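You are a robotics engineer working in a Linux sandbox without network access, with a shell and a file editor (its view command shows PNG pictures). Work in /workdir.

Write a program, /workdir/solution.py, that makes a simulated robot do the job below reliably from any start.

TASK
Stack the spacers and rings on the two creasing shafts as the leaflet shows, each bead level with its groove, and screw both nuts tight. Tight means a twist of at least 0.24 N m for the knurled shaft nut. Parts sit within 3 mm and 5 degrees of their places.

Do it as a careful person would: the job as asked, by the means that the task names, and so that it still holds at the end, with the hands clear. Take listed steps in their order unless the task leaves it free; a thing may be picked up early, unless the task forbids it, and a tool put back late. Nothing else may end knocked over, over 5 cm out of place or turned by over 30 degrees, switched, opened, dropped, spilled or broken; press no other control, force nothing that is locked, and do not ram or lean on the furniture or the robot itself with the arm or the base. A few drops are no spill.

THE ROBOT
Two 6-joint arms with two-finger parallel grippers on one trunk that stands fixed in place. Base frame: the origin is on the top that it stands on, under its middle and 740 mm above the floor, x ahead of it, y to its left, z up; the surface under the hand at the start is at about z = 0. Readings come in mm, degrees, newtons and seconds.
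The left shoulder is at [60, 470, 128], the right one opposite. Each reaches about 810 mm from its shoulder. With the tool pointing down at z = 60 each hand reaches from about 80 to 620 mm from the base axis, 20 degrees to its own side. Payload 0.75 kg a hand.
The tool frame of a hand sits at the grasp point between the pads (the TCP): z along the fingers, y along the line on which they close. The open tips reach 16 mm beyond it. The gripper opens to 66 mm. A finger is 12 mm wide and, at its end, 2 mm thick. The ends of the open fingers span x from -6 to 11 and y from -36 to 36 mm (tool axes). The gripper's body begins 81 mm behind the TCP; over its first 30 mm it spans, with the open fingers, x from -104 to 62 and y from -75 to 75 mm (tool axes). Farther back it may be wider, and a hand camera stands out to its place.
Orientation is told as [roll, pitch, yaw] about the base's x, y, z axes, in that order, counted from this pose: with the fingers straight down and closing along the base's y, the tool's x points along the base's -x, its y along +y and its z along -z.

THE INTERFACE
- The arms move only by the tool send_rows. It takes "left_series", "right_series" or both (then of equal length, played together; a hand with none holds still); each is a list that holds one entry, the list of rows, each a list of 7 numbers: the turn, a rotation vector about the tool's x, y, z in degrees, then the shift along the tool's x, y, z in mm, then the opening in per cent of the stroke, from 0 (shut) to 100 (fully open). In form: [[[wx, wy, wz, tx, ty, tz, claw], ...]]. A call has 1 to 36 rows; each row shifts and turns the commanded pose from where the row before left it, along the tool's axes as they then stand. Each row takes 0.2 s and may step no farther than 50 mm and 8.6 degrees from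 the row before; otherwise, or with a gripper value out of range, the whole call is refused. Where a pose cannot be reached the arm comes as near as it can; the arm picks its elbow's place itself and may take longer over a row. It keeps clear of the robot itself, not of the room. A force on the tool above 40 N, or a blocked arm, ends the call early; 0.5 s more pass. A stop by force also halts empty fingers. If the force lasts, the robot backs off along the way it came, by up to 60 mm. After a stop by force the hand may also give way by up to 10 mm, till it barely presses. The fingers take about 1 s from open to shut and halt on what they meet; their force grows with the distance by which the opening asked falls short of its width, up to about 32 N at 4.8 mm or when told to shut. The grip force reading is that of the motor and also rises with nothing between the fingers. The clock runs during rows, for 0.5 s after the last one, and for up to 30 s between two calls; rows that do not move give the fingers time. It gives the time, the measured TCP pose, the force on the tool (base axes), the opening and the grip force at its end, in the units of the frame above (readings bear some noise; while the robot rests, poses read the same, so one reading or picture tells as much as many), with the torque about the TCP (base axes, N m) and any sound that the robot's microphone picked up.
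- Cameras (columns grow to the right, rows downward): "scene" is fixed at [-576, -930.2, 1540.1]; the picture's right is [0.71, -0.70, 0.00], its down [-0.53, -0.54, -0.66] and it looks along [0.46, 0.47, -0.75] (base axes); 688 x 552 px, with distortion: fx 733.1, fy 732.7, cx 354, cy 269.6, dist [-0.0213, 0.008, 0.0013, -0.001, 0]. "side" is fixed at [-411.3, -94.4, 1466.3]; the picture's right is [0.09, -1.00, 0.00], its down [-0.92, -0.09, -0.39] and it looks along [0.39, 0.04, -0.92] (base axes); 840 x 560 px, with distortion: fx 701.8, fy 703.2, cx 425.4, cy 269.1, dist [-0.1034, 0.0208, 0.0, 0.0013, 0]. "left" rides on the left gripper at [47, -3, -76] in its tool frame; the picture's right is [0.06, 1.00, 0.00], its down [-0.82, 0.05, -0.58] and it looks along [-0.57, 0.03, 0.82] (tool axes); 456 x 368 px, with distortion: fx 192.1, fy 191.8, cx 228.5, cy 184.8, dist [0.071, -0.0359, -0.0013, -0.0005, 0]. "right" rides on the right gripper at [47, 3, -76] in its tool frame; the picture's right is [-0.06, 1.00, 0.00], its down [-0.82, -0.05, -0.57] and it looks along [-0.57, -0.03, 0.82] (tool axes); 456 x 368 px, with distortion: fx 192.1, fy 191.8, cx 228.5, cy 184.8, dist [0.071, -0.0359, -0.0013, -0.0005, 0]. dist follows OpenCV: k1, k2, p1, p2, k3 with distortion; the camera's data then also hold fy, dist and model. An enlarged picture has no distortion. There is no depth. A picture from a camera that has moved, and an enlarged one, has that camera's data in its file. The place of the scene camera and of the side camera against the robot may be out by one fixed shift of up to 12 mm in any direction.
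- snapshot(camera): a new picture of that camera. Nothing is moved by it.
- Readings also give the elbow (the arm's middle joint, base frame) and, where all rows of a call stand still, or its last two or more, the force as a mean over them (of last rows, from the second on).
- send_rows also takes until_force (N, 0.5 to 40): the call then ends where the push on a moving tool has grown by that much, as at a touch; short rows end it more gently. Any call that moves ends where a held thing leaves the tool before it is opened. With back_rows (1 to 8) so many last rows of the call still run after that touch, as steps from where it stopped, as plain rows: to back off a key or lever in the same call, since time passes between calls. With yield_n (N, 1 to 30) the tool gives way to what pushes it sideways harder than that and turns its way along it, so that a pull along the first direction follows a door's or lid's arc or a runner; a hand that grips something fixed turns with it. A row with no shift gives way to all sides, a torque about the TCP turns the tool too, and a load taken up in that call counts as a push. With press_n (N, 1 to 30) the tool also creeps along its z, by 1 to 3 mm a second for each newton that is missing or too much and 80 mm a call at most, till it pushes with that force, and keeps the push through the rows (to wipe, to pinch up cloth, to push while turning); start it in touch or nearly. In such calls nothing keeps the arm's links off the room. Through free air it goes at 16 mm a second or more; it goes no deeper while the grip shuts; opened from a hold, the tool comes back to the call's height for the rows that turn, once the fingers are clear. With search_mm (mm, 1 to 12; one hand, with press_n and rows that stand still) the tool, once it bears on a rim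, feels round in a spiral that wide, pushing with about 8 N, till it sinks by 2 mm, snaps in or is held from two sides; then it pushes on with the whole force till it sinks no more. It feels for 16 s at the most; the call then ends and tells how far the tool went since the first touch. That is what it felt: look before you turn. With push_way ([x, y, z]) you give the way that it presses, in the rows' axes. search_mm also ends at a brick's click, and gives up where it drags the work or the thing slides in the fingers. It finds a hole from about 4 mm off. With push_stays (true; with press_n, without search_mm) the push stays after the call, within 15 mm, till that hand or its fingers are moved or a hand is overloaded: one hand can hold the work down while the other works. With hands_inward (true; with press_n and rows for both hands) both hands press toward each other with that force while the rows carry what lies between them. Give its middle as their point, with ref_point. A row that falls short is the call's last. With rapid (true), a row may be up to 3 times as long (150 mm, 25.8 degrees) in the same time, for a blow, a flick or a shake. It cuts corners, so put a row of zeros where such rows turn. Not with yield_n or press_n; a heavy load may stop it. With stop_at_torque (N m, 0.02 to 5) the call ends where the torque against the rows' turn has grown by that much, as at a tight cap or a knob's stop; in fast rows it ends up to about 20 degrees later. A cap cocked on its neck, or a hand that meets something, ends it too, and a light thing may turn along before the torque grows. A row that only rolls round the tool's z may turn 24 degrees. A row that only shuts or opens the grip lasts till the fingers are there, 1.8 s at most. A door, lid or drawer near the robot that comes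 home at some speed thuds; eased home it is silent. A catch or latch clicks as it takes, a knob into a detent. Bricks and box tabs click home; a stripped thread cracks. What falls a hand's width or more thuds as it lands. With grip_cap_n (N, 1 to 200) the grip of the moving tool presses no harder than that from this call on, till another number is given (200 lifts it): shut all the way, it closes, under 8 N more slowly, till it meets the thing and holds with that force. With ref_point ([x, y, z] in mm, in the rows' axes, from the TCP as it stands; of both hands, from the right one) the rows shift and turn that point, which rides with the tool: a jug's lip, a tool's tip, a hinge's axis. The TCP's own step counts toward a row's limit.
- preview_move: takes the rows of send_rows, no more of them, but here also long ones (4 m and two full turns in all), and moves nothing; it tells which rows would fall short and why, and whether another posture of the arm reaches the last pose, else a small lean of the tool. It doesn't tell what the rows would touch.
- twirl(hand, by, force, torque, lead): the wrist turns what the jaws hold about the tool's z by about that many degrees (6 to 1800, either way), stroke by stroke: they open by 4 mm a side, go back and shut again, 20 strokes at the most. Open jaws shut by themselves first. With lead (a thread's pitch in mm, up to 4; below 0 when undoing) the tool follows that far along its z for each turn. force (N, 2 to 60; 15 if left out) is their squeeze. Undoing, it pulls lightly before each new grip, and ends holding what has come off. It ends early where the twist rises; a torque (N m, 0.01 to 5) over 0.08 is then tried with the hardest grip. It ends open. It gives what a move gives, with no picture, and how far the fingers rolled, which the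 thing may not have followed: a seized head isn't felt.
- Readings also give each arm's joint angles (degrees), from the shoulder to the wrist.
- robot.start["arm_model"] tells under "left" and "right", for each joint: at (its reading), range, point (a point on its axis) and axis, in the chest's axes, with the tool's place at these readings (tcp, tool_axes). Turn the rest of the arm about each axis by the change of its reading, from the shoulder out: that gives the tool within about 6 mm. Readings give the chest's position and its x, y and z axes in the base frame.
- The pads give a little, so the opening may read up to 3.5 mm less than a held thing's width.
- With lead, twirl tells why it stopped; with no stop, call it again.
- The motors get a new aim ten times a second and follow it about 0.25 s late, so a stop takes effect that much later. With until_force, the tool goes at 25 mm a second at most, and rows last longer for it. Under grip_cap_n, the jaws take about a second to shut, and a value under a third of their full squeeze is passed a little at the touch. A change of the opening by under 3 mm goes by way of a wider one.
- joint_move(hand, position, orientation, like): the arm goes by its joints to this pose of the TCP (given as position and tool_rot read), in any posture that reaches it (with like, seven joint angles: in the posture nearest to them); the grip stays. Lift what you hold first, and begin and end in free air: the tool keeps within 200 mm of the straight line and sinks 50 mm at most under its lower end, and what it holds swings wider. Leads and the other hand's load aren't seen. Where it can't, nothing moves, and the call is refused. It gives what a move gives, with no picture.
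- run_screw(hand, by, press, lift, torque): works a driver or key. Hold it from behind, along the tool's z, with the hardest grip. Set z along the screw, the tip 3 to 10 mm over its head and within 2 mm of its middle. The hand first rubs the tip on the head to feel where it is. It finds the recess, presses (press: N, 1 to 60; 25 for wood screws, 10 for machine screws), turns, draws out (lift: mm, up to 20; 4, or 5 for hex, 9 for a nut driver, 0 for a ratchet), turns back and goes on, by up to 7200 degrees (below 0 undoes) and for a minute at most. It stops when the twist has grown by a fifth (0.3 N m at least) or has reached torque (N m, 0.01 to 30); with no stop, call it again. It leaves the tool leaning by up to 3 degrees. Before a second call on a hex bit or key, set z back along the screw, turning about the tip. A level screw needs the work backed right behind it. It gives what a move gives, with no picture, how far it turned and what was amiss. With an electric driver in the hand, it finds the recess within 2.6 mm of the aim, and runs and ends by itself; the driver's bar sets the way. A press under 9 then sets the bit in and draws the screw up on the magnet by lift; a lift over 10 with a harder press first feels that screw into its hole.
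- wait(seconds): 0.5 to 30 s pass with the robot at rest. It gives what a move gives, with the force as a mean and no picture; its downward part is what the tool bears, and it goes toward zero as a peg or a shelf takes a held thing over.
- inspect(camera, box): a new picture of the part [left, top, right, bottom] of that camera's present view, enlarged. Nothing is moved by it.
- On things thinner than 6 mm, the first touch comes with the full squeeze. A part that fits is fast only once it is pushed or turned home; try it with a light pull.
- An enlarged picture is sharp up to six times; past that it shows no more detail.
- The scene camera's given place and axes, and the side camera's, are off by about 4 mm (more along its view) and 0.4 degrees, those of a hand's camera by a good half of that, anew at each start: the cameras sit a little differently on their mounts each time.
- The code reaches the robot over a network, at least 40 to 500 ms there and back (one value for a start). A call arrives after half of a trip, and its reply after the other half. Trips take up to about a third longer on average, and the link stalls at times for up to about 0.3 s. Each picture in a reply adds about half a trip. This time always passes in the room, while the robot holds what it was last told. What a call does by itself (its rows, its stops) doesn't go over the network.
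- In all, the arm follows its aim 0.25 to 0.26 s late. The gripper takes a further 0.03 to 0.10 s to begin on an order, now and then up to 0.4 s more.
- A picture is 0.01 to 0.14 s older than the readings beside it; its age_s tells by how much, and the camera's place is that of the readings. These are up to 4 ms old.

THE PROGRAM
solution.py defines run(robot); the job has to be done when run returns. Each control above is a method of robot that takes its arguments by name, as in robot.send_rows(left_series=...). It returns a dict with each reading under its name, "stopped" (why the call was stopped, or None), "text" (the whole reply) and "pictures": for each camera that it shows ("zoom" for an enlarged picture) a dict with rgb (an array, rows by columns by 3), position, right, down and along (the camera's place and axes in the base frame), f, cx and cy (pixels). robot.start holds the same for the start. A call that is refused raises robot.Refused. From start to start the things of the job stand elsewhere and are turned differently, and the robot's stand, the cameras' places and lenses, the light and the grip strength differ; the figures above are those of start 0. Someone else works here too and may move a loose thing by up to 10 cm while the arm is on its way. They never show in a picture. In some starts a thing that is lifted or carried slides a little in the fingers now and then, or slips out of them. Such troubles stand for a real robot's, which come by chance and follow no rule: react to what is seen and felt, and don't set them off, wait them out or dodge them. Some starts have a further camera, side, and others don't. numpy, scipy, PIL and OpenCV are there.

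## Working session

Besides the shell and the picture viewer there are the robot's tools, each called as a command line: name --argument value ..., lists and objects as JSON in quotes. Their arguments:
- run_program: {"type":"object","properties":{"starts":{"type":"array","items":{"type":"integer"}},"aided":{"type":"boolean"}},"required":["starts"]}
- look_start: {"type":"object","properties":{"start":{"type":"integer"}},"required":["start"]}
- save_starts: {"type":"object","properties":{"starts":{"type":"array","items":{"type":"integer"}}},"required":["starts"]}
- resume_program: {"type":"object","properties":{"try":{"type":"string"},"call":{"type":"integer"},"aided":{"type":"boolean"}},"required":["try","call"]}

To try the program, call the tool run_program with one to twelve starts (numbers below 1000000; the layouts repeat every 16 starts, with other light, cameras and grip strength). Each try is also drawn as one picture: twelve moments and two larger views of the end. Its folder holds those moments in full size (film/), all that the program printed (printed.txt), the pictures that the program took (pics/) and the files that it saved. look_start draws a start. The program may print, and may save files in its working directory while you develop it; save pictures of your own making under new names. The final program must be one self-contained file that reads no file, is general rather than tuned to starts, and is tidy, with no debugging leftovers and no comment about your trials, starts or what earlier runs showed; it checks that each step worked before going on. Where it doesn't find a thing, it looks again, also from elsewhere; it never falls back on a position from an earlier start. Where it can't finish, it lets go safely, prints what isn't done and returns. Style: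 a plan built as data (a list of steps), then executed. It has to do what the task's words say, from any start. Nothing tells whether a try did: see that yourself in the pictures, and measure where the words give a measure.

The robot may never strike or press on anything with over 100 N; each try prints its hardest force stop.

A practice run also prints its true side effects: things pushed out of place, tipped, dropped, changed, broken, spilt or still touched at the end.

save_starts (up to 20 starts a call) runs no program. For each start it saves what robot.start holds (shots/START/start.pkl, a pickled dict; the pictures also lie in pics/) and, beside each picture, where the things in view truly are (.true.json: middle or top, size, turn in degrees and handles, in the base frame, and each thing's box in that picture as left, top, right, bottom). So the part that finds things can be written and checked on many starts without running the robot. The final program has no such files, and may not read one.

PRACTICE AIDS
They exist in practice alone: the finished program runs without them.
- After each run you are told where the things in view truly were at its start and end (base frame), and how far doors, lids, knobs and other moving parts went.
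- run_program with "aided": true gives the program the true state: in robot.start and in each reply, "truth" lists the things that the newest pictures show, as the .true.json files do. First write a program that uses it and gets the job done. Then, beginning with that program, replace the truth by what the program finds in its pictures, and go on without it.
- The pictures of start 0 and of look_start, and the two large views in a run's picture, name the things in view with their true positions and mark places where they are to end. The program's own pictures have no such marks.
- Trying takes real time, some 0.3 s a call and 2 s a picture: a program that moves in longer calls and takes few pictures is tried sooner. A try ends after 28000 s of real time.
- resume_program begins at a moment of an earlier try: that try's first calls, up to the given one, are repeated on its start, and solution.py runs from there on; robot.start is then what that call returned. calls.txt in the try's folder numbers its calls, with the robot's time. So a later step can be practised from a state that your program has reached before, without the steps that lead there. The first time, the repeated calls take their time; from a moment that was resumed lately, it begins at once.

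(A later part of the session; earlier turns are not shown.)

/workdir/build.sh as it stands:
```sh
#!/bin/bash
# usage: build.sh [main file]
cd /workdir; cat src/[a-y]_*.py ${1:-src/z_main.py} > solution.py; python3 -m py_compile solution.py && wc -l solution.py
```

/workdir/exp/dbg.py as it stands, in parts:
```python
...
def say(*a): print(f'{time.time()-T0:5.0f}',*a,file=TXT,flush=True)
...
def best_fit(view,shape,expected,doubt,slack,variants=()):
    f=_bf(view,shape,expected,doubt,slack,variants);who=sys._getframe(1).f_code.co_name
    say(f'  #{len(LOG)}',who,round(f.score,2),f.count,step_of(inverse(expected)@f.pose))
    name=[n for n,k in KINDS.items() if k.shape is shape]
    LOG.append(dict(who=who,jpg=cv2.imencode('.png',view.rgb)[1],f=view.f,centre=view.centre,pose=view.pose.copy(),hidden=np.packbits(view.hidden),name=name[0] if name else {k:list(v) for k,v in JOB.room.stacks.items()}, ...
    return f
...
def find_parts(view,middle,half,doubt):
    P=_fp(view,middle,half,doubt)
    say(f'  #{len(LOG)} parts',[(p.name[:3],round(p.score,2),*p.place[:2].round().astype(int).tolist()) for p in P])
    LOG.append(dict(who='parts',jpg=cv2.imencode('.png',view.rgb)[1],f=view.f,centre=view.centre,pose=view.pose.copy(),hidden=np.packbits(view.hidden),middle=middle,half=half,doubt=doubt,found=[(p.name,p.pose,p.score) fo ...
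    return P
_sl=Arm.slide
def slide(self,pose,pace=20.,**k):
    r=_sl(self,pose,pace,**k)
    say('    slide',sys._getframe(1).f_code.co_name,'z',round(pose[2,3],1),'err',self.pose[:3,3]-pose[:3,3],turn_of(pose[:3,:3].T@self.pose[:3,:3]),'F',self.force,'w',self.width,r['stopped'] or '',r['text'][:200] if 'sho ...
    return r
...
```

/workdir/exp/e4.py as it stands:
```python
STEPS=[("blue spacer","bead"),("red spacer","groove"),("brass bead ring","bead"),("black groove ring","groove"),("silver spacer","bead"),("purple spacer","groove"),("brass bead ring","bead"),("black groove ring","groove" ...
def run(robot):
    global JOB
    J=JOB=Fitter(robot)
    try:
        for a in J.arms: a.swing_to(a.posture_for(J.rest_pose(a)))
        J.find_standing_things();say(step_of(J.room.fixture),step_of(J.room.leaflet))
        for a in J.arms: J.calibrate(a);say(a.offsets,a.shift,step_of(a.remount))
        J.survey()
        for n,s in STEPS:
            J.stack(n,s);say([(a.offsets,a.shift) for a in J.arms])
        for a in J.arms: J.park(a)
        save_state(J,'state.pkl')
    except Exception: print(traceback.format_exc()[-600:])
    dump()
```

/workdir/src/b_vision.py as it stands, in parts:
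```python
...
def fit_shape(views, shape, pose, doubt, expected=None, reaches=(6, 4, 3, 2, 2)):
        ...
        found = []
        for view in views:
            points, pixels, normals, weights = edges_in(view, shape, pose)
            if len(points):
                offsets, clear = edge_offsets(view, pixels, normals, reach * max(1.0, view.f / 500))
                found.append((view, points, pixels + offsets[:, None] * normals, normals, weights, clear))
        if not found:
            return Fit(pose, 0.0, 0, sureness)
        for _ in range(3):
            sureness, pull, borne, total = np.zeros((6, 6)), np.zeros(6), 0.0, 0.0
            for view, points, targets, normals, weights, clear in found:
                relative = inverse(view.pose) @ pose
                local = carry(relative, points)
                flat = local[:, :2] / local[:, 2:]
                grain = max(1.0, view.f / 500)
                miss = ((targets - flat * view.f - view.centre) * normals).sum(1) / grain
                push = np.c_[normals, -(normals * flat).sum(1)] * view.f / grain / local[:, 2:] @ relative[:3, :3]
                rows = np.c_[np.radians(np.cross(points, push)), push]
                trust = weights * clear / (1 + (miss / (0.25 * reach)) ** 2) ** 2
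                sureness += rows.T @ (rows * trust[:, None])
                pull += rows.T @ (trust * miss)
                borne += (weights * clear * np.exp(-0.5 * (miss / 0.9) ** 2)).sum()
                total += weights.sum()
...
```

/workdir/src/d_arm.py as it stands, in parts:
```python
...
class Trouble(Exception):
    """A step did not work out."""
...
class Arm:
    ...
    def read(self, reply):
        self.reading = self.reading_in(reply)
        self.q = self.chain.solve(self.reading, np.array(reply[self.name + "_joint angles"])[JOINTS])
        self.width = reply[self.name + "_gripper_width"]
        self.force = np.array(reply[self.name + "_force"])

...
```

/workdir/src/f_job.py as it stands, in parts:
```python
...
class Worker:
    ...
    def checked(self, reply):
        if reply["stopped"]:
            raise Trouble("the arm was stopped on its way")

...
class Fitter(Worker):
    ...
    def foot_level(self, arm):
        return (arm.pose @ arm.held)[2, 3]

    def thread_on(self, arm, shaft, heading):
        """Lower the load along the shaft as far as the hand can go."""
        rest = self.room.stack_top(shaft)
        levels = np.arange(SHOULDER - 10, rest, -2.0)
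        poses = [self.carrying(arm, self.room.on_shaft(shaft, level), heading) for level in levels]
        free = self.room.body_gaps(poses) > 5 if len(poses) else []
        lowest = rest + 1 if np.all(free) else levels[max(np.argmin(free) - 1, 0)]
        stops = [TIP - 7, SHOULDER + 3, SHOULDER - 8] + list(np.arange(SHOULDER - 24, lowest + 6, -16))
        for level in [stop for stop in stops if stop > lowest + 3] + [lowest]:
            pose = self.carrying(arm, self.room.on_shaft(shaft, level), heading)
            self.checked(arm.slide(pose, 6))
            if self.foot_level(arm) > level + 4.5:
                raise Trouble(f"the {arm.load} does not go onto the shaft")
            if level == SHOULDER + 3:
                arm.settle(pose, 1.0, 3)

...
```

View /workdir/dev/a.png

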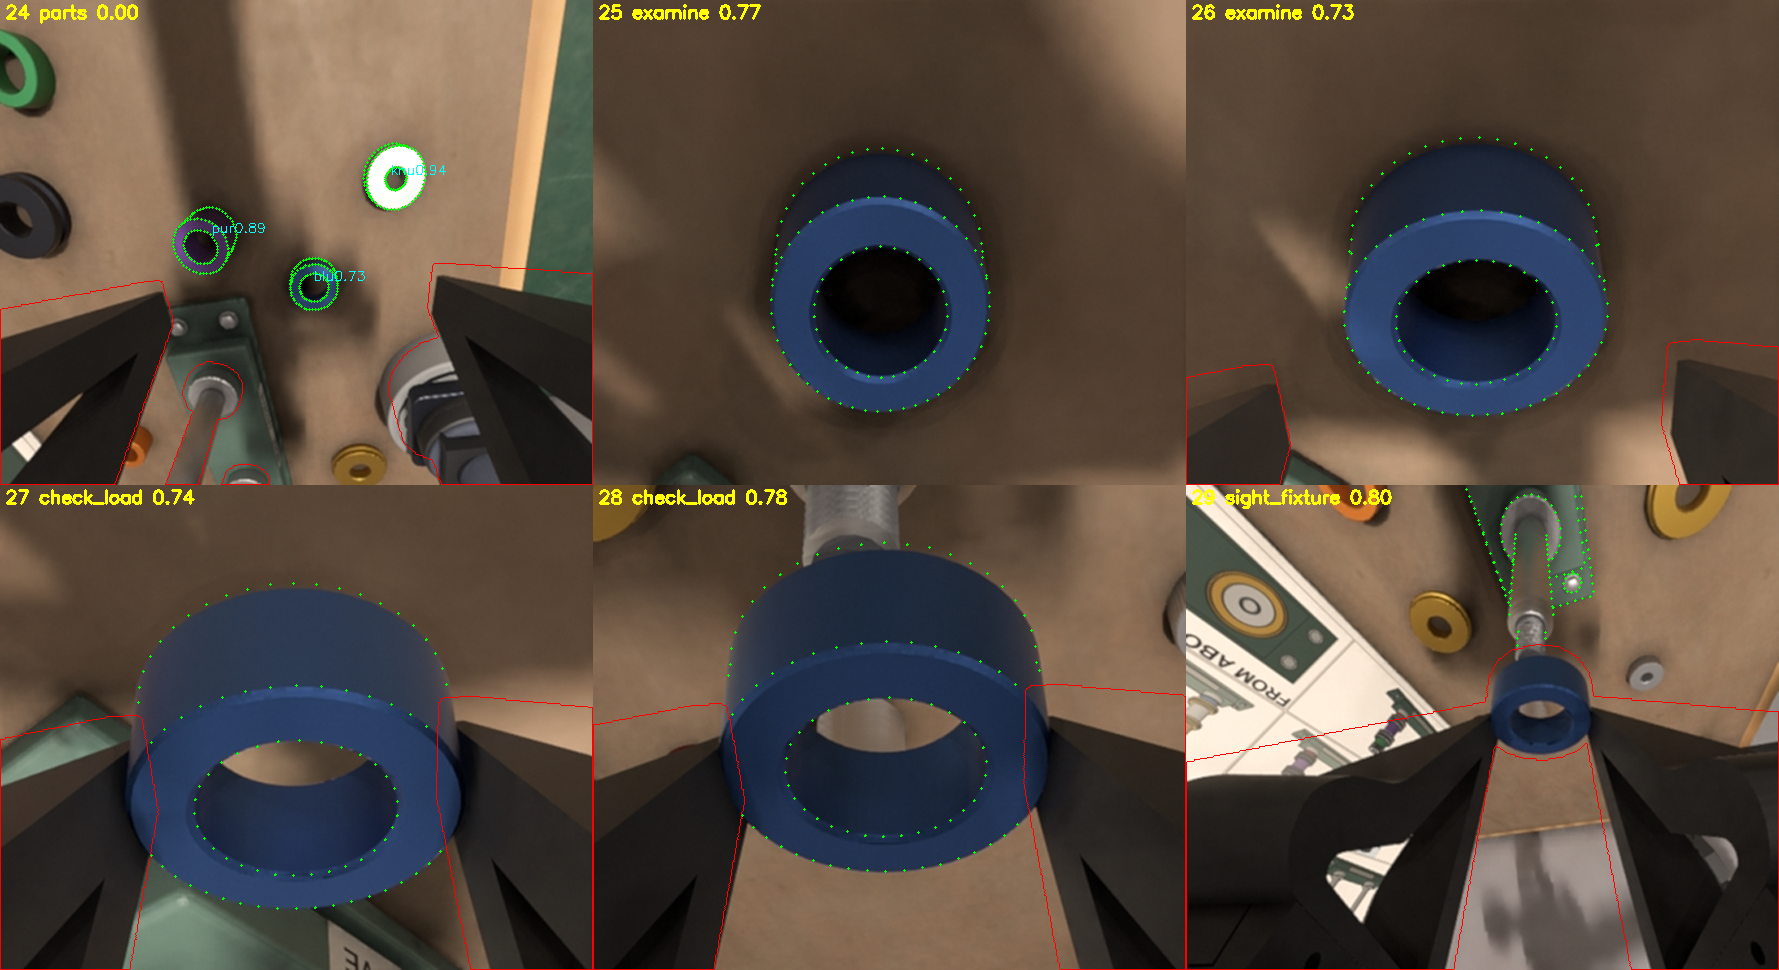

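```bash
cd /workdir; python3 - <<'E'
p='/workdir/src/f_job.py';s=open(p).read()
s=s.replace('''            self.checked(arm.slide(pose, 6))
            if self.foot_level(arm) > level + 4.5:
                raise Trouble(f"the {arm.load} does not go onto the shaft")
''','''            for _ in range(3):
                self.checked(arm.slide(pose, 6))
                if self.foot_level(arm) < level + 2.5:
                    break
            else:
                raise Trouble(f"the {arm.load} does not go onto the shaft")
''')
open(p,'w').write(s)
p='/workdir/exp/dbg.py';s=open(p).read()
s=s.replace("    r=_sl(self,pose,pace,**k)\n","    q=self.q.copy();r=_sl(self,pose,pace,**k)\n").replace("'w',self.width,","'w',self.width,'dq',(self.q-q)[1:3],'lag',(self.aim-self.q)[1:3],'sag',self.sag[1:3],")
s=s.replace("round(p.score,2),*p","round(float(p.score),2),*p")
s+='''
class Spy:
    def __init__(s,r): s.r=r;s.start=r.start;s.Refused=r.Refused;s.truth=None
    def __getattr__(s,n):
        f=getattr(s.r,n)
        def g(**k):
            x=f(**k)
            if x.get('truth'): s.truth=x['truth']
            t=x.get('text','').lower()
            for w in('sound','hear','thud','click','crack','short','left the'):
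                if w in t: say('    TEXT',n,t[max(0,t.find(w)-80):t.find(w)+160].replace('\\n',' | '));break
            return x
        return g
'''
s=s.replace("expected=expected,fit=f.pose,score=f.score","expected=expected,fit=f.pose,score=f.score,fixture=JOB.room.fixture,truth=JOB.robot.truth")
s=s.replace("found=[(p.name,p.pose,p.score) for p in P]","found=[(p.name,p.pose,p.score) for p in P],fixture=JOB.room.fixture,truth=JOB.robot.truth")
s=s.replace(",r['text'][:200] if 'short' in r['text'] else '')",")")
open(p,'w').write(s)
E
sed -i 's/Fitter(robot)/Fitter(Spy(robot))/; s/\[-600:\]/[-200:]/' exp/e4.py; ./build.sh "exp/dbg.py exp/e4.py"
```

```text
1323 solution.py
```

run_program --starts '[3]' --aided true

```text
start 3: the program ran to its end; ended at 424 s after 299 calls; force stops 0; side effects: none; picture: runs/010_start3/film.png
truly, at the start (base frame, mm): blue spacer middle [93.0, -106.0, 7.0], turned 107.0 degrees; brass bead ring middle [282.0, 118.0, 7.0], turned -143.0 degrees; silver spacer middle [235.0, 250.0, 21.0], turned -55.0 degrees; brass bead ring middle [75.0, 84.0, 7.0], turned -38.0 degrees; orange spacer middle [282.0, 21.0, 12.0], turned -41.0 degrees; red spacer middle [305.0, 256.0, 5.0], turned -87.0 degrees; black groove ring middle [365.0, -297.0, 11.0], turned 145.0 degrees; purple spacer middle [157.0, -150.0, 17.0], turned -140.0 degrees; black groove ring middle [273.0, -181.0, 11.0], turned 120.0 degrees; green spacer middle [238.0, -252.0, 10.0], turned -160.0 degrees; knurled shaft nut middle [100.0, 227.0, 8.0], turned 33.0 degrees; knurled shaft nut middle [33.0, -167.0, 8.0], turned -53.0 degrees; rubber feed roller middle [252.0, -635.0, 24.0], turned 180.0 degrees; roller rest middle [215.0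, -635.0, 14.0], turned -90.0 degrees; brass glue roller middle [180.0, -641.0, 25.0], turned 180.0 degrees; glue trough middle [70.0, -645.0, 14.0], turned -90.0 degrees
truly, at the end (base frame, mm): blue spacer middle [180.0, 70.0, 47.0], turned 127.0 degrees; brass bead ring middle [180.0, 70.0, 61.0], turned -157.0 degrees; silver spacer middle [180.0, 70.0, 89.0], turned -77.0 degrees; brass bead ring middle [65.0, 94.0, 7.0], turned -50.0 degrees; orange spacer middle [282.0, 21.0, 12.0], turned -41.0 degrees; red spacer middle [180.0, -40.0, 45.0], turned -169.0 degrees; black groove ring middle [365.0, -297.0, 11.0], turned 145.0 degrees; purple spacer middle [180.0, -40.0, 89.0], turned -109.0 degrees; black groove ring middle [180.0, -40.0, 61.0], turned 142.0 degrees; green spacer middle [238.0, -252.0, 10.0], turned -160.0 degrees; knurled shaft nut middle [100.0, 227.0, 8.0], turned 33.0 degrees; knurled shaft nut middle [33.0, -167.0, 8.0], turned -53.0 degrees; rubber feed roller middle [252.0, -635.0, 24.0], turned 180.0 degrees; roller rest middle [215.0, -635.0, 14.0], turned -90.0 degrees; brass glue roller middle [180.0, -641.0, 25.0], turned 180.0 degrees; leaflet middle [458.0, 117.0, 133.0], turned -84.0 degrees
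~~~~~^^^^^^^^^^^^^^^^^^^^^^^^^^^^^^^^^^^^^^^^^^^^^^^
  File "solution.py", line 1020, in checked
    raise Trouble("the arm was stopped on its way")
<run_path>.Trouble: the arm was stopped on its way
```

```bash
cd /workdir; awk 'f;/stack blue/{f=1}' runs/010_start3/trace.txt | grep -v 'slide settle' | cut -c1-200
```

```text
   81 look_over right [  94.3 -114.5    0.1]
   86   #24 parts [('knu', 0.94, 35, -175), ('pur', 0.89, 158, -158), ('blu', 0.71, 93, -114)]
   87 pick blue spacer ('right', 24, 55, 77)
   90     slide pick z 79.4 err [ 2.2  1.  -1.5] [ 0.  -0.   0.2] F [-1.1  2.6  4.8] w 50.0 dq [ 9.5 16.4] lag [-0.2 -0.2] sag [-0.8 -0.4] 
   91   #25 examine 0.76 108 [ 0.2 -0.1  0.   0.7 -0.1  1.3]
   92     slide pick z 37.7 err [ 1.7 -0.2  1.2] [ 0.1 -0.   0.2] F [0.6 2.  5.8] w 50.0 dq [4.8 3.4] lag [-0.  -0.2] sag [-0.6 -0.3] 
   92   #26 examine 0.74 108 [ 0.4 -0.4  0.  -0.2 -0.3 -0.1]
   94     slide pick z 24.5 err [-0.5  0.4  0. ] [-0.1  0.  -0.2] F [-1.2  2.6  4.7] w 50.0 dq [1.6 0.7] lag [-0.1 -0. ] sag [-0.6 -0.2] 
   96     slide pick z 71.4 err [-0.4 -2.9 -3.5] [0.4 0.  0.1] F [ 0.3  1.3 -7.8] w 32.5 dq [-6.7 -2.9] lag [-1.1 -1.1] sag [-0.6 -0.9] 
   97   #27 check_load 0.72 89 [ 0.2 -1.6 -0.   0.1  1.  -0. ]
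   97 bring_over right bead 77.0624483634571
   98     slide rise z 213.8 err [-2.6  0.3 -0.5] [-0.4  0.2 -0.3] F [ 0.8 -0.2 -6.2] w 32.3 dq [-10.4 -18.9] lag [-1.2 -1.1] sag [-0.6 -0.9] 
  101   #28 check_load 0.76 89 [-0.1  0.5  0.  -0.3 -0.2 -0.5]
  102   #29 sight_fixture 0.82 121 [-0.1 -0.   0.2  0.7 -0.9  2.2]
  107     slide thread_on z 183.3 err [-0.5 -1.2  0.7] [ 0.3 -0.1 -0.1] F [ 2.8 12.5  2.2] w 32.3 dq [-0.2  2.7] lag [-1.2 -0.3] sag [-1.4 -0.5] 
  108     slide thread_on z 170.6 err [ 1.2 -0.7  5.7] [ 0.  -0.5 -0.1] F [1.3 4.2 4.4] w 32.4 dq [-0.   1.6] lag [-0.4 -0.2] sag [-0.9 -0.3] 
  109     slide thread_on z 170.6 err [ 0.1 -0.5  0.5] [ 0.1 -0.3 -0. ] F [0.5 2.  4. ] w 32.4 dq [0.2 0.6] lag [-0.  -0.6] sag [-0.6 -0.8] 
  110     slide thread_on z 159.6 err [-0.2  0.1  1.4] [-0.1 -0.1 -0. ] F [0.7 1.9 4.7] w 32.4 dq [0.4 1.2] lag [ 0.  -0.5] sag [-0.5 -0.7] 
  112     slide thread_on z 143.6 err [-0.6  0.4  0.2] [ 0.1  0.1 -0.1] F [1.  2.5 4.5] w 32.4 dq [0.6 2.3] lag [-0.1 -0.3] sag [-0.6 -0.4] 
  113     slide thread_on z 127.6 err [-0.3  0.5 -0.3] [0.1 0.2 0.1] F [0.  2.6 4.6] w 32.4 dq [0.7 2.1] lag [-0.3  0.1] sag [-0.9 -0.1] 
  114     slide thread_on z 111.6 err [-0.3  0.2  0.4] [-0.1  0.1  0.1] F [-0.7  3.3  4.9] w 32.4 dq [0.6 2.1] lag [-0.4  0.3] sag [-0.9  0.1] 
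  115     slide thread_on z 95.6 err [-0.4  0.2  0.1] [-0.1 -0.4  0. ] F [0.1 5.  4. ] w 32.4 dq [0.6 2.5] lag [-0.2 -0.1] sag [-0.7 -0.3] 
  116     slide thread_on z 79.6 err [-0.6  0.3  0.3] [-0.1 -0.2  0.2] F [-0.2  3.9  4.3] w 32.4 dq [1.1 1.3] lag [-0.1 -0.3] sag [-0.6 -0.5] 
  116 release right
  117     slide rise z 208.2 err [ 0.5 -1.9 -6.3] [ 0.2  1.  -0.5] F [-1.2 -5.3 -6.3] w 46.4 dq [ -3.4 -18.5] lag [-1.1 -1.1] sag [-0.6 -0.9] 
  118     slide rise z 208.2 err [0.1 0.9 0.7] [-0.1 -0.4  0. ] F [-2.2 -8.8 -6. ] w 46.4 dq [-0.  -1.2] lag [-0.7 -1.2] sag [-0.6 -1. ] 
  120   #30 sight_fixture 0.71 388 [ 0.  -0.1 -0.3 -0.2  0.2 -2.8]
  120 [(array([-1.4, -0. , -0.2,  3.6,  0.5,  6.7]), array([-1.2, -4.9,  0.2])), (array([-0.1, -0.3,  0.1, -0.6, -1.5, -4.8]), array([-4.4, -8.6, -2.3]))]
  120 stack red spacer groove
  120 look_over left [307.3 246.4  -0. ]
  126   #31 parts [('sil', 0.91, 235, 243), ('red', 0.73, 305, 249)]
  127 pick red spacer ('left', 24, 3, -77)
  129     slide pick z 79.5 err [1.5 1.5 1. ] [-0.1 -0.6 -0.3] F [ 1.2 -1.6  5.2] w 50.2 dq [ 9.2 17. ] lag [0.1 0.1] sag [-0.5 -0.1] 
  130   #32 examine 0.75 105 [ 0.   0.   0.  -1.8 -0.2  1.7]
  130     slide pick z 34.2 err [0.4 0.3 1.6] [ 0.3  0.1 -0. ] F [ 0.1 -1.3  4.8] w 50.2 dq [6.  3.7] lag [0.5 0. ] sag [-0.  -0.1] 
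  131   #33 examine 0.77 106 [ 0.  -0.  -0.  -0.2 -0.1 -0.7]
  133     slide pick z 24.6 err [0.  0.6 0.3] [ 0.   0.2 -0.1] F [ 0.6 -1.8  5.1] w 50.2 dq [1.  0.4] lag [0.2 0.2] sag [-0.3 -0. ] 
  135     slide pick z 70.7 err [-3.4  2.5 -2.1] [0.1 0.2 0.1] F [ 0.3 -0.2 -6.3] w 32.8 dq [-7.9 -2.7] lag [-0.6 -1. ] sag [-0.  -0.8] 
  136   #34 check_load 0.77 88 [-0.1 -0.4 -0.   0.9  0.2 -0.2]
  136 bring_over left groove -76.80854327529677
  138     slide rise z 212.8 err [-0.6 -1.   0.8] [-0.1  0.2  0.5] F [ 1.3  0.7 -6.8] w 32.8 dq [-10.8 -19.4] lag [-0.8 -0.6] sag [-0.2 -0.4] 
  141   #35 check_load 0.72 91 [ 0.  -0.4  0.   1.1  1.3 -0.1]
  142   #36 sight_fixture 0.82 132 [ 0.1 -0.1 -0.1  1.4 -0.  -0.8]
  148     slide thread_on z 181.9 err [ 0.5 -1.2  5.9] [-0.3 -0.7 -0.1] F [ 1.  -2.7  1.3] w 32.8 dq [-0.1  1.7] lag [-1.   0.3] sag [-1.3  0.2] 
  149     slide thread_on z 181.9 err [-1.3 -0.2  2. ] [ 0.2 -0.4 -0. ] F [-0.1 -2.1  2.8] w 32.8 dq [-0.   0.7] lag [-0.4  0.2] sag [-1.  0.] 
  150     slide thread_on z 169.2 err [-0.1  1.   1.6] [-0.1 -0.   0.1] F [ 0.1 -1.2  4.7] w 32.8 dq [0.4 1.9] lag [-0.2  0.1] sag [-0.7 -0.1] 
  153     slide thread_on z 158.2 err [-0.7  0.   3.2] [-0.2 -0.4 -0.1] F [ 1.7 -6.6  3.8] w 32.8 dq [-0.2  1.7] lag [-0.7  0.1] sag [-1.1 -0.1] 
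  153     slide thread_on z 158.2 err [-0.6  0.1  1.6] [-0.2 -0.3 -0.2] F [-1.7  4.5  1.6] w 32.8 dq [0.1 0.1] lag [-0.3 -0.2] sag [-0.8 -0.1] 
  154     slide thread_on z 142.2 err [-0.6  0.5  1.6] [0.3 0.3 0.2] F [-0.4  0.8  6.3] w 32.8 dq [0.9 1.6] lag [-0.3  0.5] sag [-0.8  0.3] 
  155     slide thread_on z 126.2 err [-0.4  0.2 -0.6] [0.1 0.2 0.1] F [-1.2  2.3  6.3] w 32.8 dq [0.8 2.3] lag [-0.3  0.5] sag [-0.9  0.4] 
  157     slide thread_on z 110.2 err [-0.5  0.4 -0.7] [0.1 0.  0.1] F [-1.5  2.6  6.2] w 32.8 dq [0.8 2.1] lag [-0.3  0.3] sag [-0.9  0.2] 
  158     slide thread_on z 94.2 err [-0.4  0.4  0.6] [-0.  -0.1 -0.1] F [-0.2 -0.1  4.8] w 32.8 dq [0.9 1.6] lag [-0.1  0.2] sag [-0.7 -0. ] 
  159     slide thread_on z 78.2 err [-0.6  0.3 -0.1] [-0.2  0.  -0.1] F [-2.8  4.4  7.2] w 32.8 dq [1.3 1.4] lag [-0.1  0.1] sag [-0.6 -0.1] 
  159 release left
  160     slide rise z 208.1 err [ 0.4 -3.1 -5.7] [0.5 0.3 0.6] F [ 0.8 -2.1 -5.3] w 46.0 dq [ -4.6 -17.3] lag [-2.1  0. ] sag [-1.5  0.2] 
  160     slide rise z 208.2 err [-0.3  0.5 -1.1] [-0.   0.1 -0. ] F [ 1.1 -2.3 -5.6] w 46.0 dq [-0.1 -0.8] lag [-2.  -0.2] sag [-1.5 -0.1] 
  162   #37 sight_fixture 0.78 408 [ 0.1  0.1 -0.  -0.7  0.9  0.9]
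  162 [(array([-1.1, -0. , -0.2,  3.5,  0.5,  7. ]), array([ 0.6, -4.2,  0.2])), (array([-0.1, -0.3,  0.1, -0.6, -1.5, -4.8]), array([-4.4, -8.6, -2.3]))]
  162 stack brass bead ring bead
  162 look_over left [285.1 108.6   0.1]
  165   #38 parts [('ora', 0.92, 283, 13), ('sil', 0.86, 237, 243), ('bra', 0.85, 284, 110)]
  165 pick brass bead ring ('left', 0, -58, -73)
  167     slide pick z 79.4 err [ 3.8 -0.2  2.9] [-0.2 -0.2 -0.4] F [ 0.6 -0.5  4.5] w 66.0 dq [ 4.8 17.3] lag [-0.3  0.8] sag [-0.9  0.7] 
  167   #39 examine 0.78 101 [ 0.1 -0.1  0.   0.5  0.2  0. ]
  169     slide pick z 36.4 err [-0.2  0.2  0.3] [ 0.  -0.5 -0. ] F [ 0.7 -1.   4.4] w 66.0 dq [3.2 4.6] lag [0.  0.3] sag [-0.5  0.2] 
  169   #40 examine 0.76 101 [-0.1 -0.1 -0.  -0.4 -0.3  0.4]
  173     slide pick z 21.8 err [ 1.6 -1.6  4.4] [-0.3 -0.3 -0. ] F [ 0.3 -0.7  3.9] w 66.0 dq [ 1.1 -0. ] lag [0.  0.2] sag [-0.5  0.1] 
  177     slide pick z 68.1 err [-0.1  1.4 -5.7] [-0.1  0.9 -0.1] F [ 1.3 -1.1 -9.2] w 52.0 dq [-3.8 -3.6] lag [-2.  -0.2] sag [-1.4  0. ] 
  178   #41 check_load 0.84 94 [-0.2 -0.4 -0.  -0.2  1.3 -0.1]
  178 bring_over left bead -73.40332870716666
  179     slide rise z 210.2 err [-0.6  0.6 -0.3] [0.  0.1 0.5] F [ 2.2 -1.  -8. ] w 52.0 dq [ -6.3 -19.7] lag [-1.8 -0.4] sag [-1.4 -0.2] 
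  182   #42 check_load 0.81 93 [ 0.4 -0.   0.   0.1 -0.2 -0.4]
  183   #43 sight_fixture 0.82 162 [ 0.   0.  -0.  -0.1  0.5 -0.1]
  189     slide thread_on z 179.6 err [0.9 1.2 1.7] [-0.3 -0.1 -0.2] F [ 2.5 -8.5  0.8] w 52.0 dq [-0.1  2.6] lag [-1.2  0.2] sag [-1.3  0. ] 
  190     slide thread_on z 166.9 err [-0.7 -0.4  2.2] [ 0.3 -0.5  0. ] F [-0.2 -1.6  3. ] w 52.0 dq [0.1 2.1] lag [-0.3  0.1] sag [-0.9 -0.1] 
  193     slide thread_on z 155.9 err [ 0.  -0.6  4.2] [ 0.  -0.3 -0.1] F [-1.4 -0.6  8.2] w 52.0 dq [0.  1.1] lag [-0.   0.4] sag [-0.6  0.3] 
  193     slide thread_on z 155.9 err [-0.1 -0.  -3.3] [ 0.1 -0.1 -0. ] F [-0.7  0.1  3.1] w 52.0 dq [0.3 1.1] lag [-0.1 -0.1] sag [-0.6 -0.3] 
  194     slide thread_on z 139.9 err [-0.1 -0.  -0.3] [ 0.1  0.1 -0. ] F [-2.1  2.   4.1] w 52.0 dq [0.6 1.6] lag [-0.2 -0. ] sag [-0.7 -0.2] 
  195     slide thread_on z 123.9 err [-0.4 -0.   0.3] [ 0.2  0.2 -0.1] F [-1.3  2.3  5.5] w 52.0 dq [0.7 2. ] lag [-0.2  0.1] sag [-0.8 -0.1] 
  196     slide thread_on z 107.9 err [-0.4  0.2 -0.5] [-0.2  0.   0. ] F [-0.6  1.1  3.1] w 52.0 dq [0.8 2.2] lag [-0.2 -0. ] sag [-0.8 -0.2] 
  198     slide thread_on z 95.9 err [-0.5  0.   0. ] [-0.1  0.3  0. ] F [-1.5  1.3  3.5] w 52.0 dq [0.9 0.9] lag [-0.4  0.3] sag [-0.9  0.1] 
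  198 release left
  199     slide rise z 207.9 err [ 0.7 -0.1 -2.7] [-0.1 -0.3  0.3] F [ 0.1 -0.8 -5.6] w 64.9 dq [ -3.9 -15.7] lag [-1.3 -0.9] sag [-0.9 -0.7] 
  201   #44 sight_fixture 0.76 388 [ 0.  -0.  -0.  -0.1  0.2  0. ]
  201 [(array([-1.1,  0. , -0.3,  3.5,  0.5,  7. ]), array([ 0.8, -4.2,  0. ])), (array([-0.1, -0.3,  0.1, -0.6, -1.5, -4.8]), array([-4.4, -8.6, -2.3]))]
  201 stack black groove ring groove
  201 look_over right [ 274.6 -190.3   -0.1]
  205   #45 parts [('pur', 0.94, 159, -159), ('bla', 0.87, 274, -191), ('bla', 0.84, 366, -307), ('gre', 0.76, 239, -261)]
  206 pick black groove ring ('right', 0, 53, 74)
  208     slide pick z 79.1 err [3.2 3.5 3.3] [ 0.3 -0.6 -0.2] F [1.2 1.6 4.5] w 66.0 dq [ 6.8 15.7] lag [0.  0.1] sag [-0.5 -0.1] 
  208   #46 examine 0.84 102 [-0.1  0.  -0.   0.2  0.5  0.1]
  209     slide pick z 44.2 err [1.3 0.7 0.3] [-0.  -0.2  0.2] F [1.  1.1 4.4] w 66.0 dq [3.3 3.7] lag [-0.   0.3] sag [-0.6  0.1] 
  210   #47 examine 0.83 103 [-0.  -0.1  0.   0.  -0.  -0.4]
  211     slide pick z 20.7 err [-0.4 -0.7  0.6] [0.  0.1 0.1] F [1.4 0.4 4.5] w 66.0 dq [2.1 1.6] lag [0.  0.3] sag [-0.5  0.2] 
  213     slide pick z 67.1 err [-2.9 -2.7 -6.5] [-0.2  1.  -0.4] F [ 0.4  0.4 -9.9] w 49.2 dq [-4.8 -3. ] lag [-1.7 -0.7] sag [-1.1 -0.5] 
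  214   #48 check_load 0.88 88 [ 0.  -0.4 -0.   0.2  0.6  0.6]
  214 bring_over right groove 73.86023554153083
  215     slide rise z 210.1 err [-1.8  0.4  1.2] [ 0.1 -0.1 -0. ] F [ 0.8  1.  -9.3] w 49.2 dq [ -8.2 -19.6] lag [-1.4 -0.7] sag [-0.9 -0.5] 
  217   #49 check_load 0.9 88 [ 0.   0.   0.   0.3  0.  -0.2]
  218   #50 sight_fixture 0.74 154 [ 0.  -0.1 -0.2  0.1  0.6 -0.2]
  224     slide thread_on z 179.3 err [ 1.2 -2.5  0.2] [ 0.4  0.5 -0. ] F [ 3.6 12.1  0.4] w 49.2 dq [-0.1  2.4] lag [-1.7 -0.3] sag [-1.2 -0.5] 
  225     slide thread_on z 166.6 err [-1.2  0.6  3.3] [-0.1 -0.3 -0. ] F [2.2 5.8 1.6] w 49.2 dq [-0.   1.9] lag [-0.8  0. ] sag [-1.2 -0.2] 
  225     slide thread_on z 166.6 err [ 1.2 -0.2  0.5] [ 0.1 -0.4 -0.1] F [-0.5  2.6  1.9] w 49.2 dq [-0.   0.6] lag [-0.4 -0.3] sag [-1.  -0.5] 
  227     slide thread_on z 155.6 err [ 0.1 -0.1  1.1] [0.  0.1 0. ] F [1.1 1.5 2.6] w 49.2 dq [0.5 1.2] lag [-0.2 -0.3] sag [-0.8 -0.5] 
  228     slide thread_on z 139.6 err [0.2 0.2 0.8] [ 0.   0.1 -0. ] F [1.  1.3 3.4] w 49.2 dq [0.5 2.4] lag [-0.3 -0. ] sag [-0.9 -0.2] 
  229     slide thread_on z 123.6 err [ 0.   0.  -0.1] [ 0.   0.1 -0. ] F [1.  1.5 3.6] w 49.2 dq [0.6 2.4] lag [-0.4  0.1] sag [-0.9 -0.1] 
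  230     slide thread_on z 107.6 err [-0.2 -0.1  0.1] [ 0.  -0.1  0. ] F [1.9 2.  3. ] w 49.2 dq [0.6 2.2] lag [-0.3 -0.1] sag [-0.8 -0.3] 
  231     slide thread_on z 97.6 err [0.3 0.5 0. ] [-0.   0.1  0. ] F [-0.3  1.8  2.8] w 49.2 dq [0.8 0.7] lag [-0.5  0.2] sag [-1. -0.] 
  231 release right
  232     slide rise z 207.9 err [-1.4  0.7 -5.6] [-0.   0.3 -0.1] F [-0.4 -0.3 -6.4] w 62.2 dq [ -2.4 -16.6] lag [-1.5 -0.9] sag [-1.  -0.7] 
  233     slide rise z 207.9 err [-0.2 -0.2 -1.3] [-0. -0.  0.] F [ 0.  -0.5 -6.8] w 62.2 dq [-0.  -0.8] lag [-1.2 -1.3] sag [-1.  -1.1] 
  234   #51 sight_fixture 0.64 359 [ 0.  -0.  -0.1  0.2  0.   0.1]
  234 [(array([-1.1,  0. , -0.3,  3.5,  0.5,  7. ]), array([ 0.8, -4.2,  0. ])), (array([-0. , -0.3,  0.2, -0.6, -1.4, -4.8]), array([-4.2, -8.6, -2.3]))]
  234 stack silver spacer bead
  235 look_over left [235.1 243.2   0.2]
  240   #52 parts [('sil', 0.91, 237, 242), ('knu', 0.89, 102, 220)]
  240 pick silver spacer ('left', 0, -52, -73)
  243     slide pick z 79.8 err [ 1.5 -2.6  3.9] [ 0.2 -0.7 -0.2] F [ 0.1 -1.9  4.4] w 50.0 dq [ 6.7 17.1] lag [0.2 0.3] sag [-0.3  0.1] 
  244   #53 examine 0.73 115 [ 0.  -0.   0.   0.1  0.9  0.4]
  245     slide pick z 65.2 err [ 1.3  1.1 -0.9] [-0.3 -0.  -0.2] F [ 1.1 -1.8  4.4] w 50.0 dq [1.9 2.2] lag [0.1 0.2] sag [-0.4  0.1] 
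  245   #54 examine 0.68 115 [ 0.1  0.   0.  -0.5 -0.1  0.2]
  247     slide pick z 41.4 err [ 0.9 -0.4  0.7] [-0.1 -0.1 -0.2] F [ 1.5 -0.7  5.7] w 50.0 dq [2.7 1.9] lag [0.  0.6] sag [-0.5  0.4] 
  249     slide pick z 87.4 err [-1.9  1.6 -2.8] [0.2 0.4 0. ] F [-0.2 -0.3 -7. ] w 33.3 dq [-5.8 -4.2] lag [-0.9 -0.6] sag [-0.4 -0.4] 
  250   #55 check_load 0.73 92 [-0.1 -0.4  0.   1.3  0.9  0.8]
  250 bring_over left bead -73.40332870716666
  252     slide rise z 229.2 err [-0.7 -0.6  1. ] [ 0.2 -0.   0.3] F [ 0.7 -0.9 -6.7] w 33.3 dq [ -7.4 -21.6] lag [-0.9 -0.4] sag [-0.4 -0.2] 
  254   #56 check_load 0.74 94 [ 0.  -0.3 -0.   0.4  0.5  0. ]
  255   #57 sight_fixture 0.82 194 [ 0.1 -0.   0.1  0.3  0.3 -0. ]
  258     slide thread_on z 198.2 err [0.4 0.6 1.9] [ 0. -0.  0.] F [  3.2 -12.2   3.3] w 33.3 dq [-0.2  2.3] lag [-1.8  0.9] sag [-1.3  0.7] 
  259     slide thread_on z 185.5 err [ 1.   0.7 -0.2] [-0.  -0.3 -0.5] F [ 1.6 -2.4  2.7] w 33.3 dq [-0.   2.9] lag [-0.7  0.4] sag [-1.3  0.2] 
  261     slide thread_on z 174.5 err [ 0.7 -1.   3.1] [ 0.4 -0.2 -0.1] F [ 0.8 -1.9  7.1] w 32.7 dq [0.2 1.2] lag [-0.3  0.5] sag [-0.9  0.3] 
  262     slide thread_on z 174.5 err [-0.1 -0.7 -1.5] [-0.2 -0.2  0.3] F [ 2.5 -2.9  4.3] w 32.7 dq [-0.   0.9] lag [-0.5  0.2] sag [-0.9  0. ] 
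  263     slide thread_on z 158.5 err [ 0.3 -0.7  3.8] [-0.1 -0.3 -0. ] F [ 0.9 -2.   8.6] w 32.7 dq [0.2 1.7] lag [-0.2  0.8] sag [-0.7  0.6] 
  264     slide thread_on z 158.5 err [ 0.2 -0.1 -0.8] [ 0.1 -0.3 -0.2] F [ 0.4 -3.1  5.3] w 32.7 dq [-0.   0.9] lag [-0.   0.4] sag [-0.6  0.2] 
  265     slide thread_on z 142.5 err [-0.   0.1 -0.8] [0.2 0.1 0.2] F [0.3 0.4 3.9] w 32.7 dq [0.8 2. ] lag [-0.1  0.3] sag [-0.6  0.1] 
  266     slide thread_on z 126.5 err [0.1 0.3 0.4] [-0.2  0.2 -0.1] F [ 0.4 -0.5  4.7] w 32.7 dq [0.7 1.8] lag [-0.1  0.5] sag [-0.7  0.3] 
  268     slide thread_on z 105.2 err [-0.1  0.3 -0. ] [-0.1  0.2 -0.2] F [ 1.  -1.7  4.3] w 32.7 dq [1.1 2.7] lag [-0.2  0.5] sag [-0.7  0.3] 
  268 release left
  270     slide rise z 207.9 err [-1.   0.6 -7.1] [-0.2  0.6  0.5] F [ 0.2 -1.5 -5.4] w 45.9 dq [ -3.  -14.6] lag [-1.5 -0.9] sag [-1.  -0.7] 
  270     slide rise z 207.9 err [0.3 0.1 1.3] [ 0.  0. -0.] F [ 0.6 -1.9 -5.5] w 45.9 dq [-0.  -1.6] lag [-1.5 -0.6] sag [-1.  -0.4] 
  272   #58 sight_fixture 0.76 373 [ 0.   0.   0.   0.1  0.2 -0. ]
  272 [(array([-1.1, -0. , -0.3,  3.5,  0.5,  7. ]), array([ 0.7, -4.2, -0. ])), (array([-0. , -0.3,  0.2, -0.6, -1.4, -4.8]), array([-4.2, -8.6, -2.3]))]
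  272 stack purple spacer groove
  273 look_over right [ 159.1 -159.     0.3]
  278   #59 parts [('knu', 0.95, 35, -176), ('gre', 0.92, 239, -261), ('pur', 0.82, 159, -159), ('ora', 0.4, 279, 3)]
  279 pick purple spacer ('right', 0, 42, 74)
  282     slide pick z 79.7 err [2.1 1.6 3.2] [-0.2 -0.4  0.7] F [1.1 1.6 5. ] w 50.2 dq [ 6.4 16.9] lag [ 0.1 -0.1] sag [-0.4 -0.3] 
  282   #60 examine 0.82 110 [ 0.3 -0.2  0.   0.1  0.5  0.5]
  283     slide pick z 57.2 err [ 1.3 -0.8  0.2] [ 0.2  0.3 -0.1] F [-0.5  0.1  4.8] w 50.2 dq [2.6 2.2] lag [-0.   0.2] sag [-0.6 -0. ] 
  284   #61 examine 0.79 110 [ 0.3 -0.1  0.  -0.1  0.  -0.2]
  285     slide pick z 33.0 err [-0.1  0.  -0.3] [ 0.  -0.1  0.4] F [0.6 1.  4.1] w 50.2 dq [2.5 1.8] lag [-0.   0.1] sag [-0.6 -0.1] 
  288     slide pick z 80.1 err [-0.4 -2.5 -4.4] [0.3 0.3 0.2] F [ 1.   0.3 -7. ] w 33.0 dq [-5.1 -3.6] lag [-1.4 -0.8] sag [-0.8 -0.6] 
  289   #62 check_load 0.76 90 [ 0.4 -0.5  0.  -0.1  0.6 -0.4]
  289 bring_over right groove 73.86023554153083
  292     slide rise z 223.1 err [-1.6 -0.9  0.8] [-0.1 -0.1 -0.2] F [ 0.4  0.8 -6.3] w 33.0 dq [ -7.6 -20.5] lag [-1.1 -1. ] sag [-0.5 -0.8] 
  294   #63 check_load 0.8 89 [ 0.   0.1 -0.   0.2  0.2  0.2]
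  295   #64 sight_fixture 0.72 194 [ 0.5 -0.2 -0.3  0.3  0.3  0.4]
  299     slide thread_on z 191.8 err [0.3 0.  2.6] [ 0.1 -0.3 -0.1] F [ 3.2 13.   3.1] w 33.0 dq [-0.1  2.1] lag [-1.2 -0. ] sag [-1.  -0.2] 
  300     slide thread_on z 191.8 err [-0.3  0.4  0.8] [-0.2 -0.3  0.3] F [0.5 1.3 0.3] w 33.0 dq [0.  0.3] lag [-0.6 -0.1] sag [-1.  -0.3] 
  301     slide thread_on z 179.1 err [ 0.  -0.3  3. ] [-0.1 -0.1 -0.1] F [0.4 1.5 4.3] w 33.0 dq [0.1 1.9] lag [-0.3  0.3] sag [-0.9  0.1] 
  302     slide thread_on z 179.1 err [-0.1 -0.4 -0.7] [-0.1 -0.1 -0.1] F [0.6 2.6 4.8] w 33.0 dq [0.  0.7] lag [-0.2 -0.1] sag [-0.8 -0.2] 
  303     slide thread_on z 168.1 err [0.2 1.6 2.2] [-0.  -0.7 -0.2] F [1.3 3.3 5.5] w 33.0 dq [0.1 1.4] lag [-0.   0.1] sag [-0.6 -0.1] 
  304     slide thread_on z 152.1 err [0.3 1.7 0.4] [ 0.3 -0.4  0.3] F [1.2 7.6 6.5] w 33.0 dq [0.6 2.6] lag [-0.1  0.2] sag [-0.6  0. ] 
  305     slide thread_on z 136.1 err [0.3 1.9 2.4] [ 0.  -0.3 -0.2] F [1.7 8.7 4.9] w 33.0 dq [0.6 1.9] lag [-0.2  0.8] sag [-0.7  0.7] 
  307     slide thread_on z 120.1 err [0.5 1.7 1.6] [-0.2 -0.8  0.1] F [ 3.2 12.2  7.8] w 33.0 dq [0.3 2.9] lag [0.1 0.8] sag [-0.5  0.6] 
  308     slide thread_on z 102.8 err [0.6 1.9 1.6] [-0.  -0.7  0.2] F [ 5.1 15.2  7.7] w 33.0 dq [1.  1.9] lag [0.2 0.9] sag [-0.3  0.7] 
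  308 release right
  310     slide rise z 207.8 err [-3.8 -8.3 -9.8] [ 0.2  3.1 -0.5] F [-1.2 -4.7 -6.1] w 46.0 dq [ -2.4 -15.7] lag [-0.9 -1. ] sag [-0.4 -0.8] 
  311     slide rise z 207.5 err [ 0.1  0.3 -0.4] [ 0.  -0.1  0. ] F [-2.3 -5.9 -7. ] w 46.0 dq [ 0.1 -1.8] lag [-0.7 -1.1] sag [-0.4 -0.9] 
  312   #65 sight_fixture 0.68 412 [ 0.  -0.  -0.   0.4  1.9 -0.1]
  313 [(array([-1.1, -0. , -0.3,  3.5,  0.5,  7. ]), array([ 0.7, -4.2, -0. ])), (array([-0. , -0.3,  0.2, -0.6, -1.5, -4.8]), array([-3.9, -8.6, -2.1]))]
  313 stack brass bead ring bead
  313 look_over left [77.1 75.   0.1]
  319   #66 parts [('bra', 0.9, 76, 75), ('knu', 0.9, 102, 218)]
  320 pick brass bead ring ('left', 0, -178, -73)
  323     slide pick z 79.5 err [ 0.7 -0.3  2.4] [-0.5  0.1 -0.1] F [ 0.2 -1.7  4.3] w 66.0 dq [ 5.4 17.3] lag [ 0.  -0.1] sag [-0.5 -0.3] 
  324   #67 examine 0.76 102 [ 0.1  0.  -0.  -0.4 -0.9  0.2]
  325     slide pick z 36.7 err [-0.3 -1.3  0. ] [-0.1 -0.3  0.3] F [-0.6 -0.1  4.2] w 66.0 dq [4.6 3. ] lag [-0.1  0.1] sag [-0.7 -0.1] 
  325   #68 examine 0.7 101 [-0.   0.1  0.  -0.4 -0.3  0.2]
  329     slide pick z 22.0 err [-1.  -2.1  2.7] [-0.6 -0.3  0. ] F [-0.2 -2.2  3.6] w 66.0 dq [1.  0.8] lag [-0.1  0.1] sag [-0.6 -0.1] 
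  333     slide pick z 67.4 err [ 0.2  3.3 -5.9] [0.8 0.  0.2] F [-0.5 -0.3 -9.6] w 50.6 dq [-4.5 -2.9] lag [-1.8 -0.6] sag [-1.3 -0.4] 
  334   #69 check_load 0.82 92 [ 0.3 -0.2  0.   0.1  2.3  1.3]
  334 bring_over left bead -73.40332870716666
  336     TEXT send_rows  [0.0, 1.0, 0.0], [0.0, 0.0, 1.0]] | stopped in row 8 (left hand): the held thing left the tool; the commanded pose is now the measured one
  336     slide rise z 209.6 err [-2.  -1.3 -5.9] [-0.6 -0.2  0. ] F [ 0.1 -4.1  4.1] w 0.0 dq [ -7.5 -18.1] lag [-1.3 -0.4] sag [-1.3 -0.4] stopped in row 8 (left hand): the held thing left the tool;
```

View /workdir/runs/010_start3/film.png

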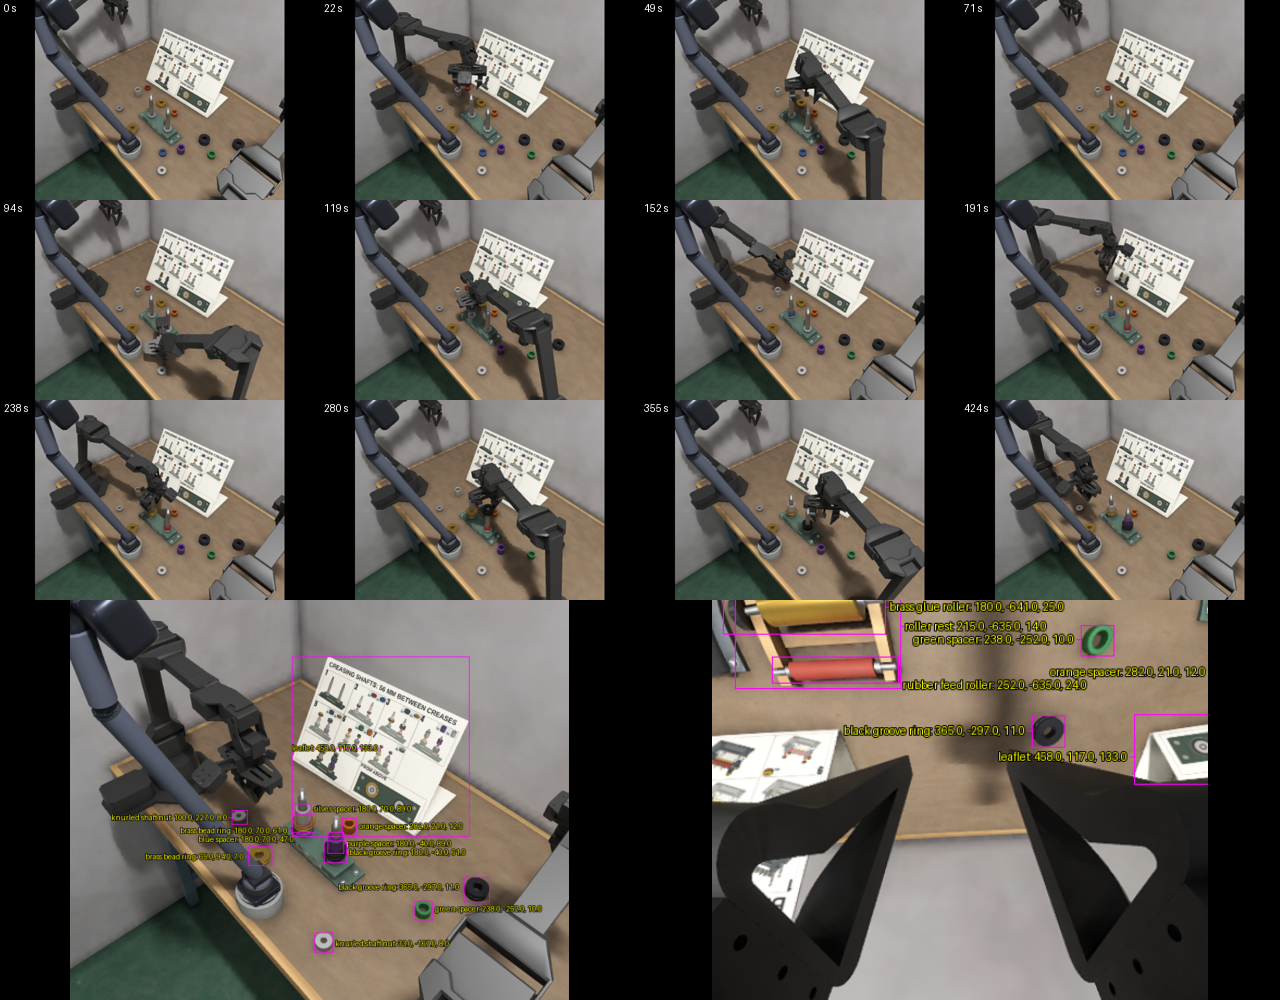

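```bash
cd /workdir/dev; python3 show.py 10 37,51,58,64,65,69
```

```text
(no output)
```

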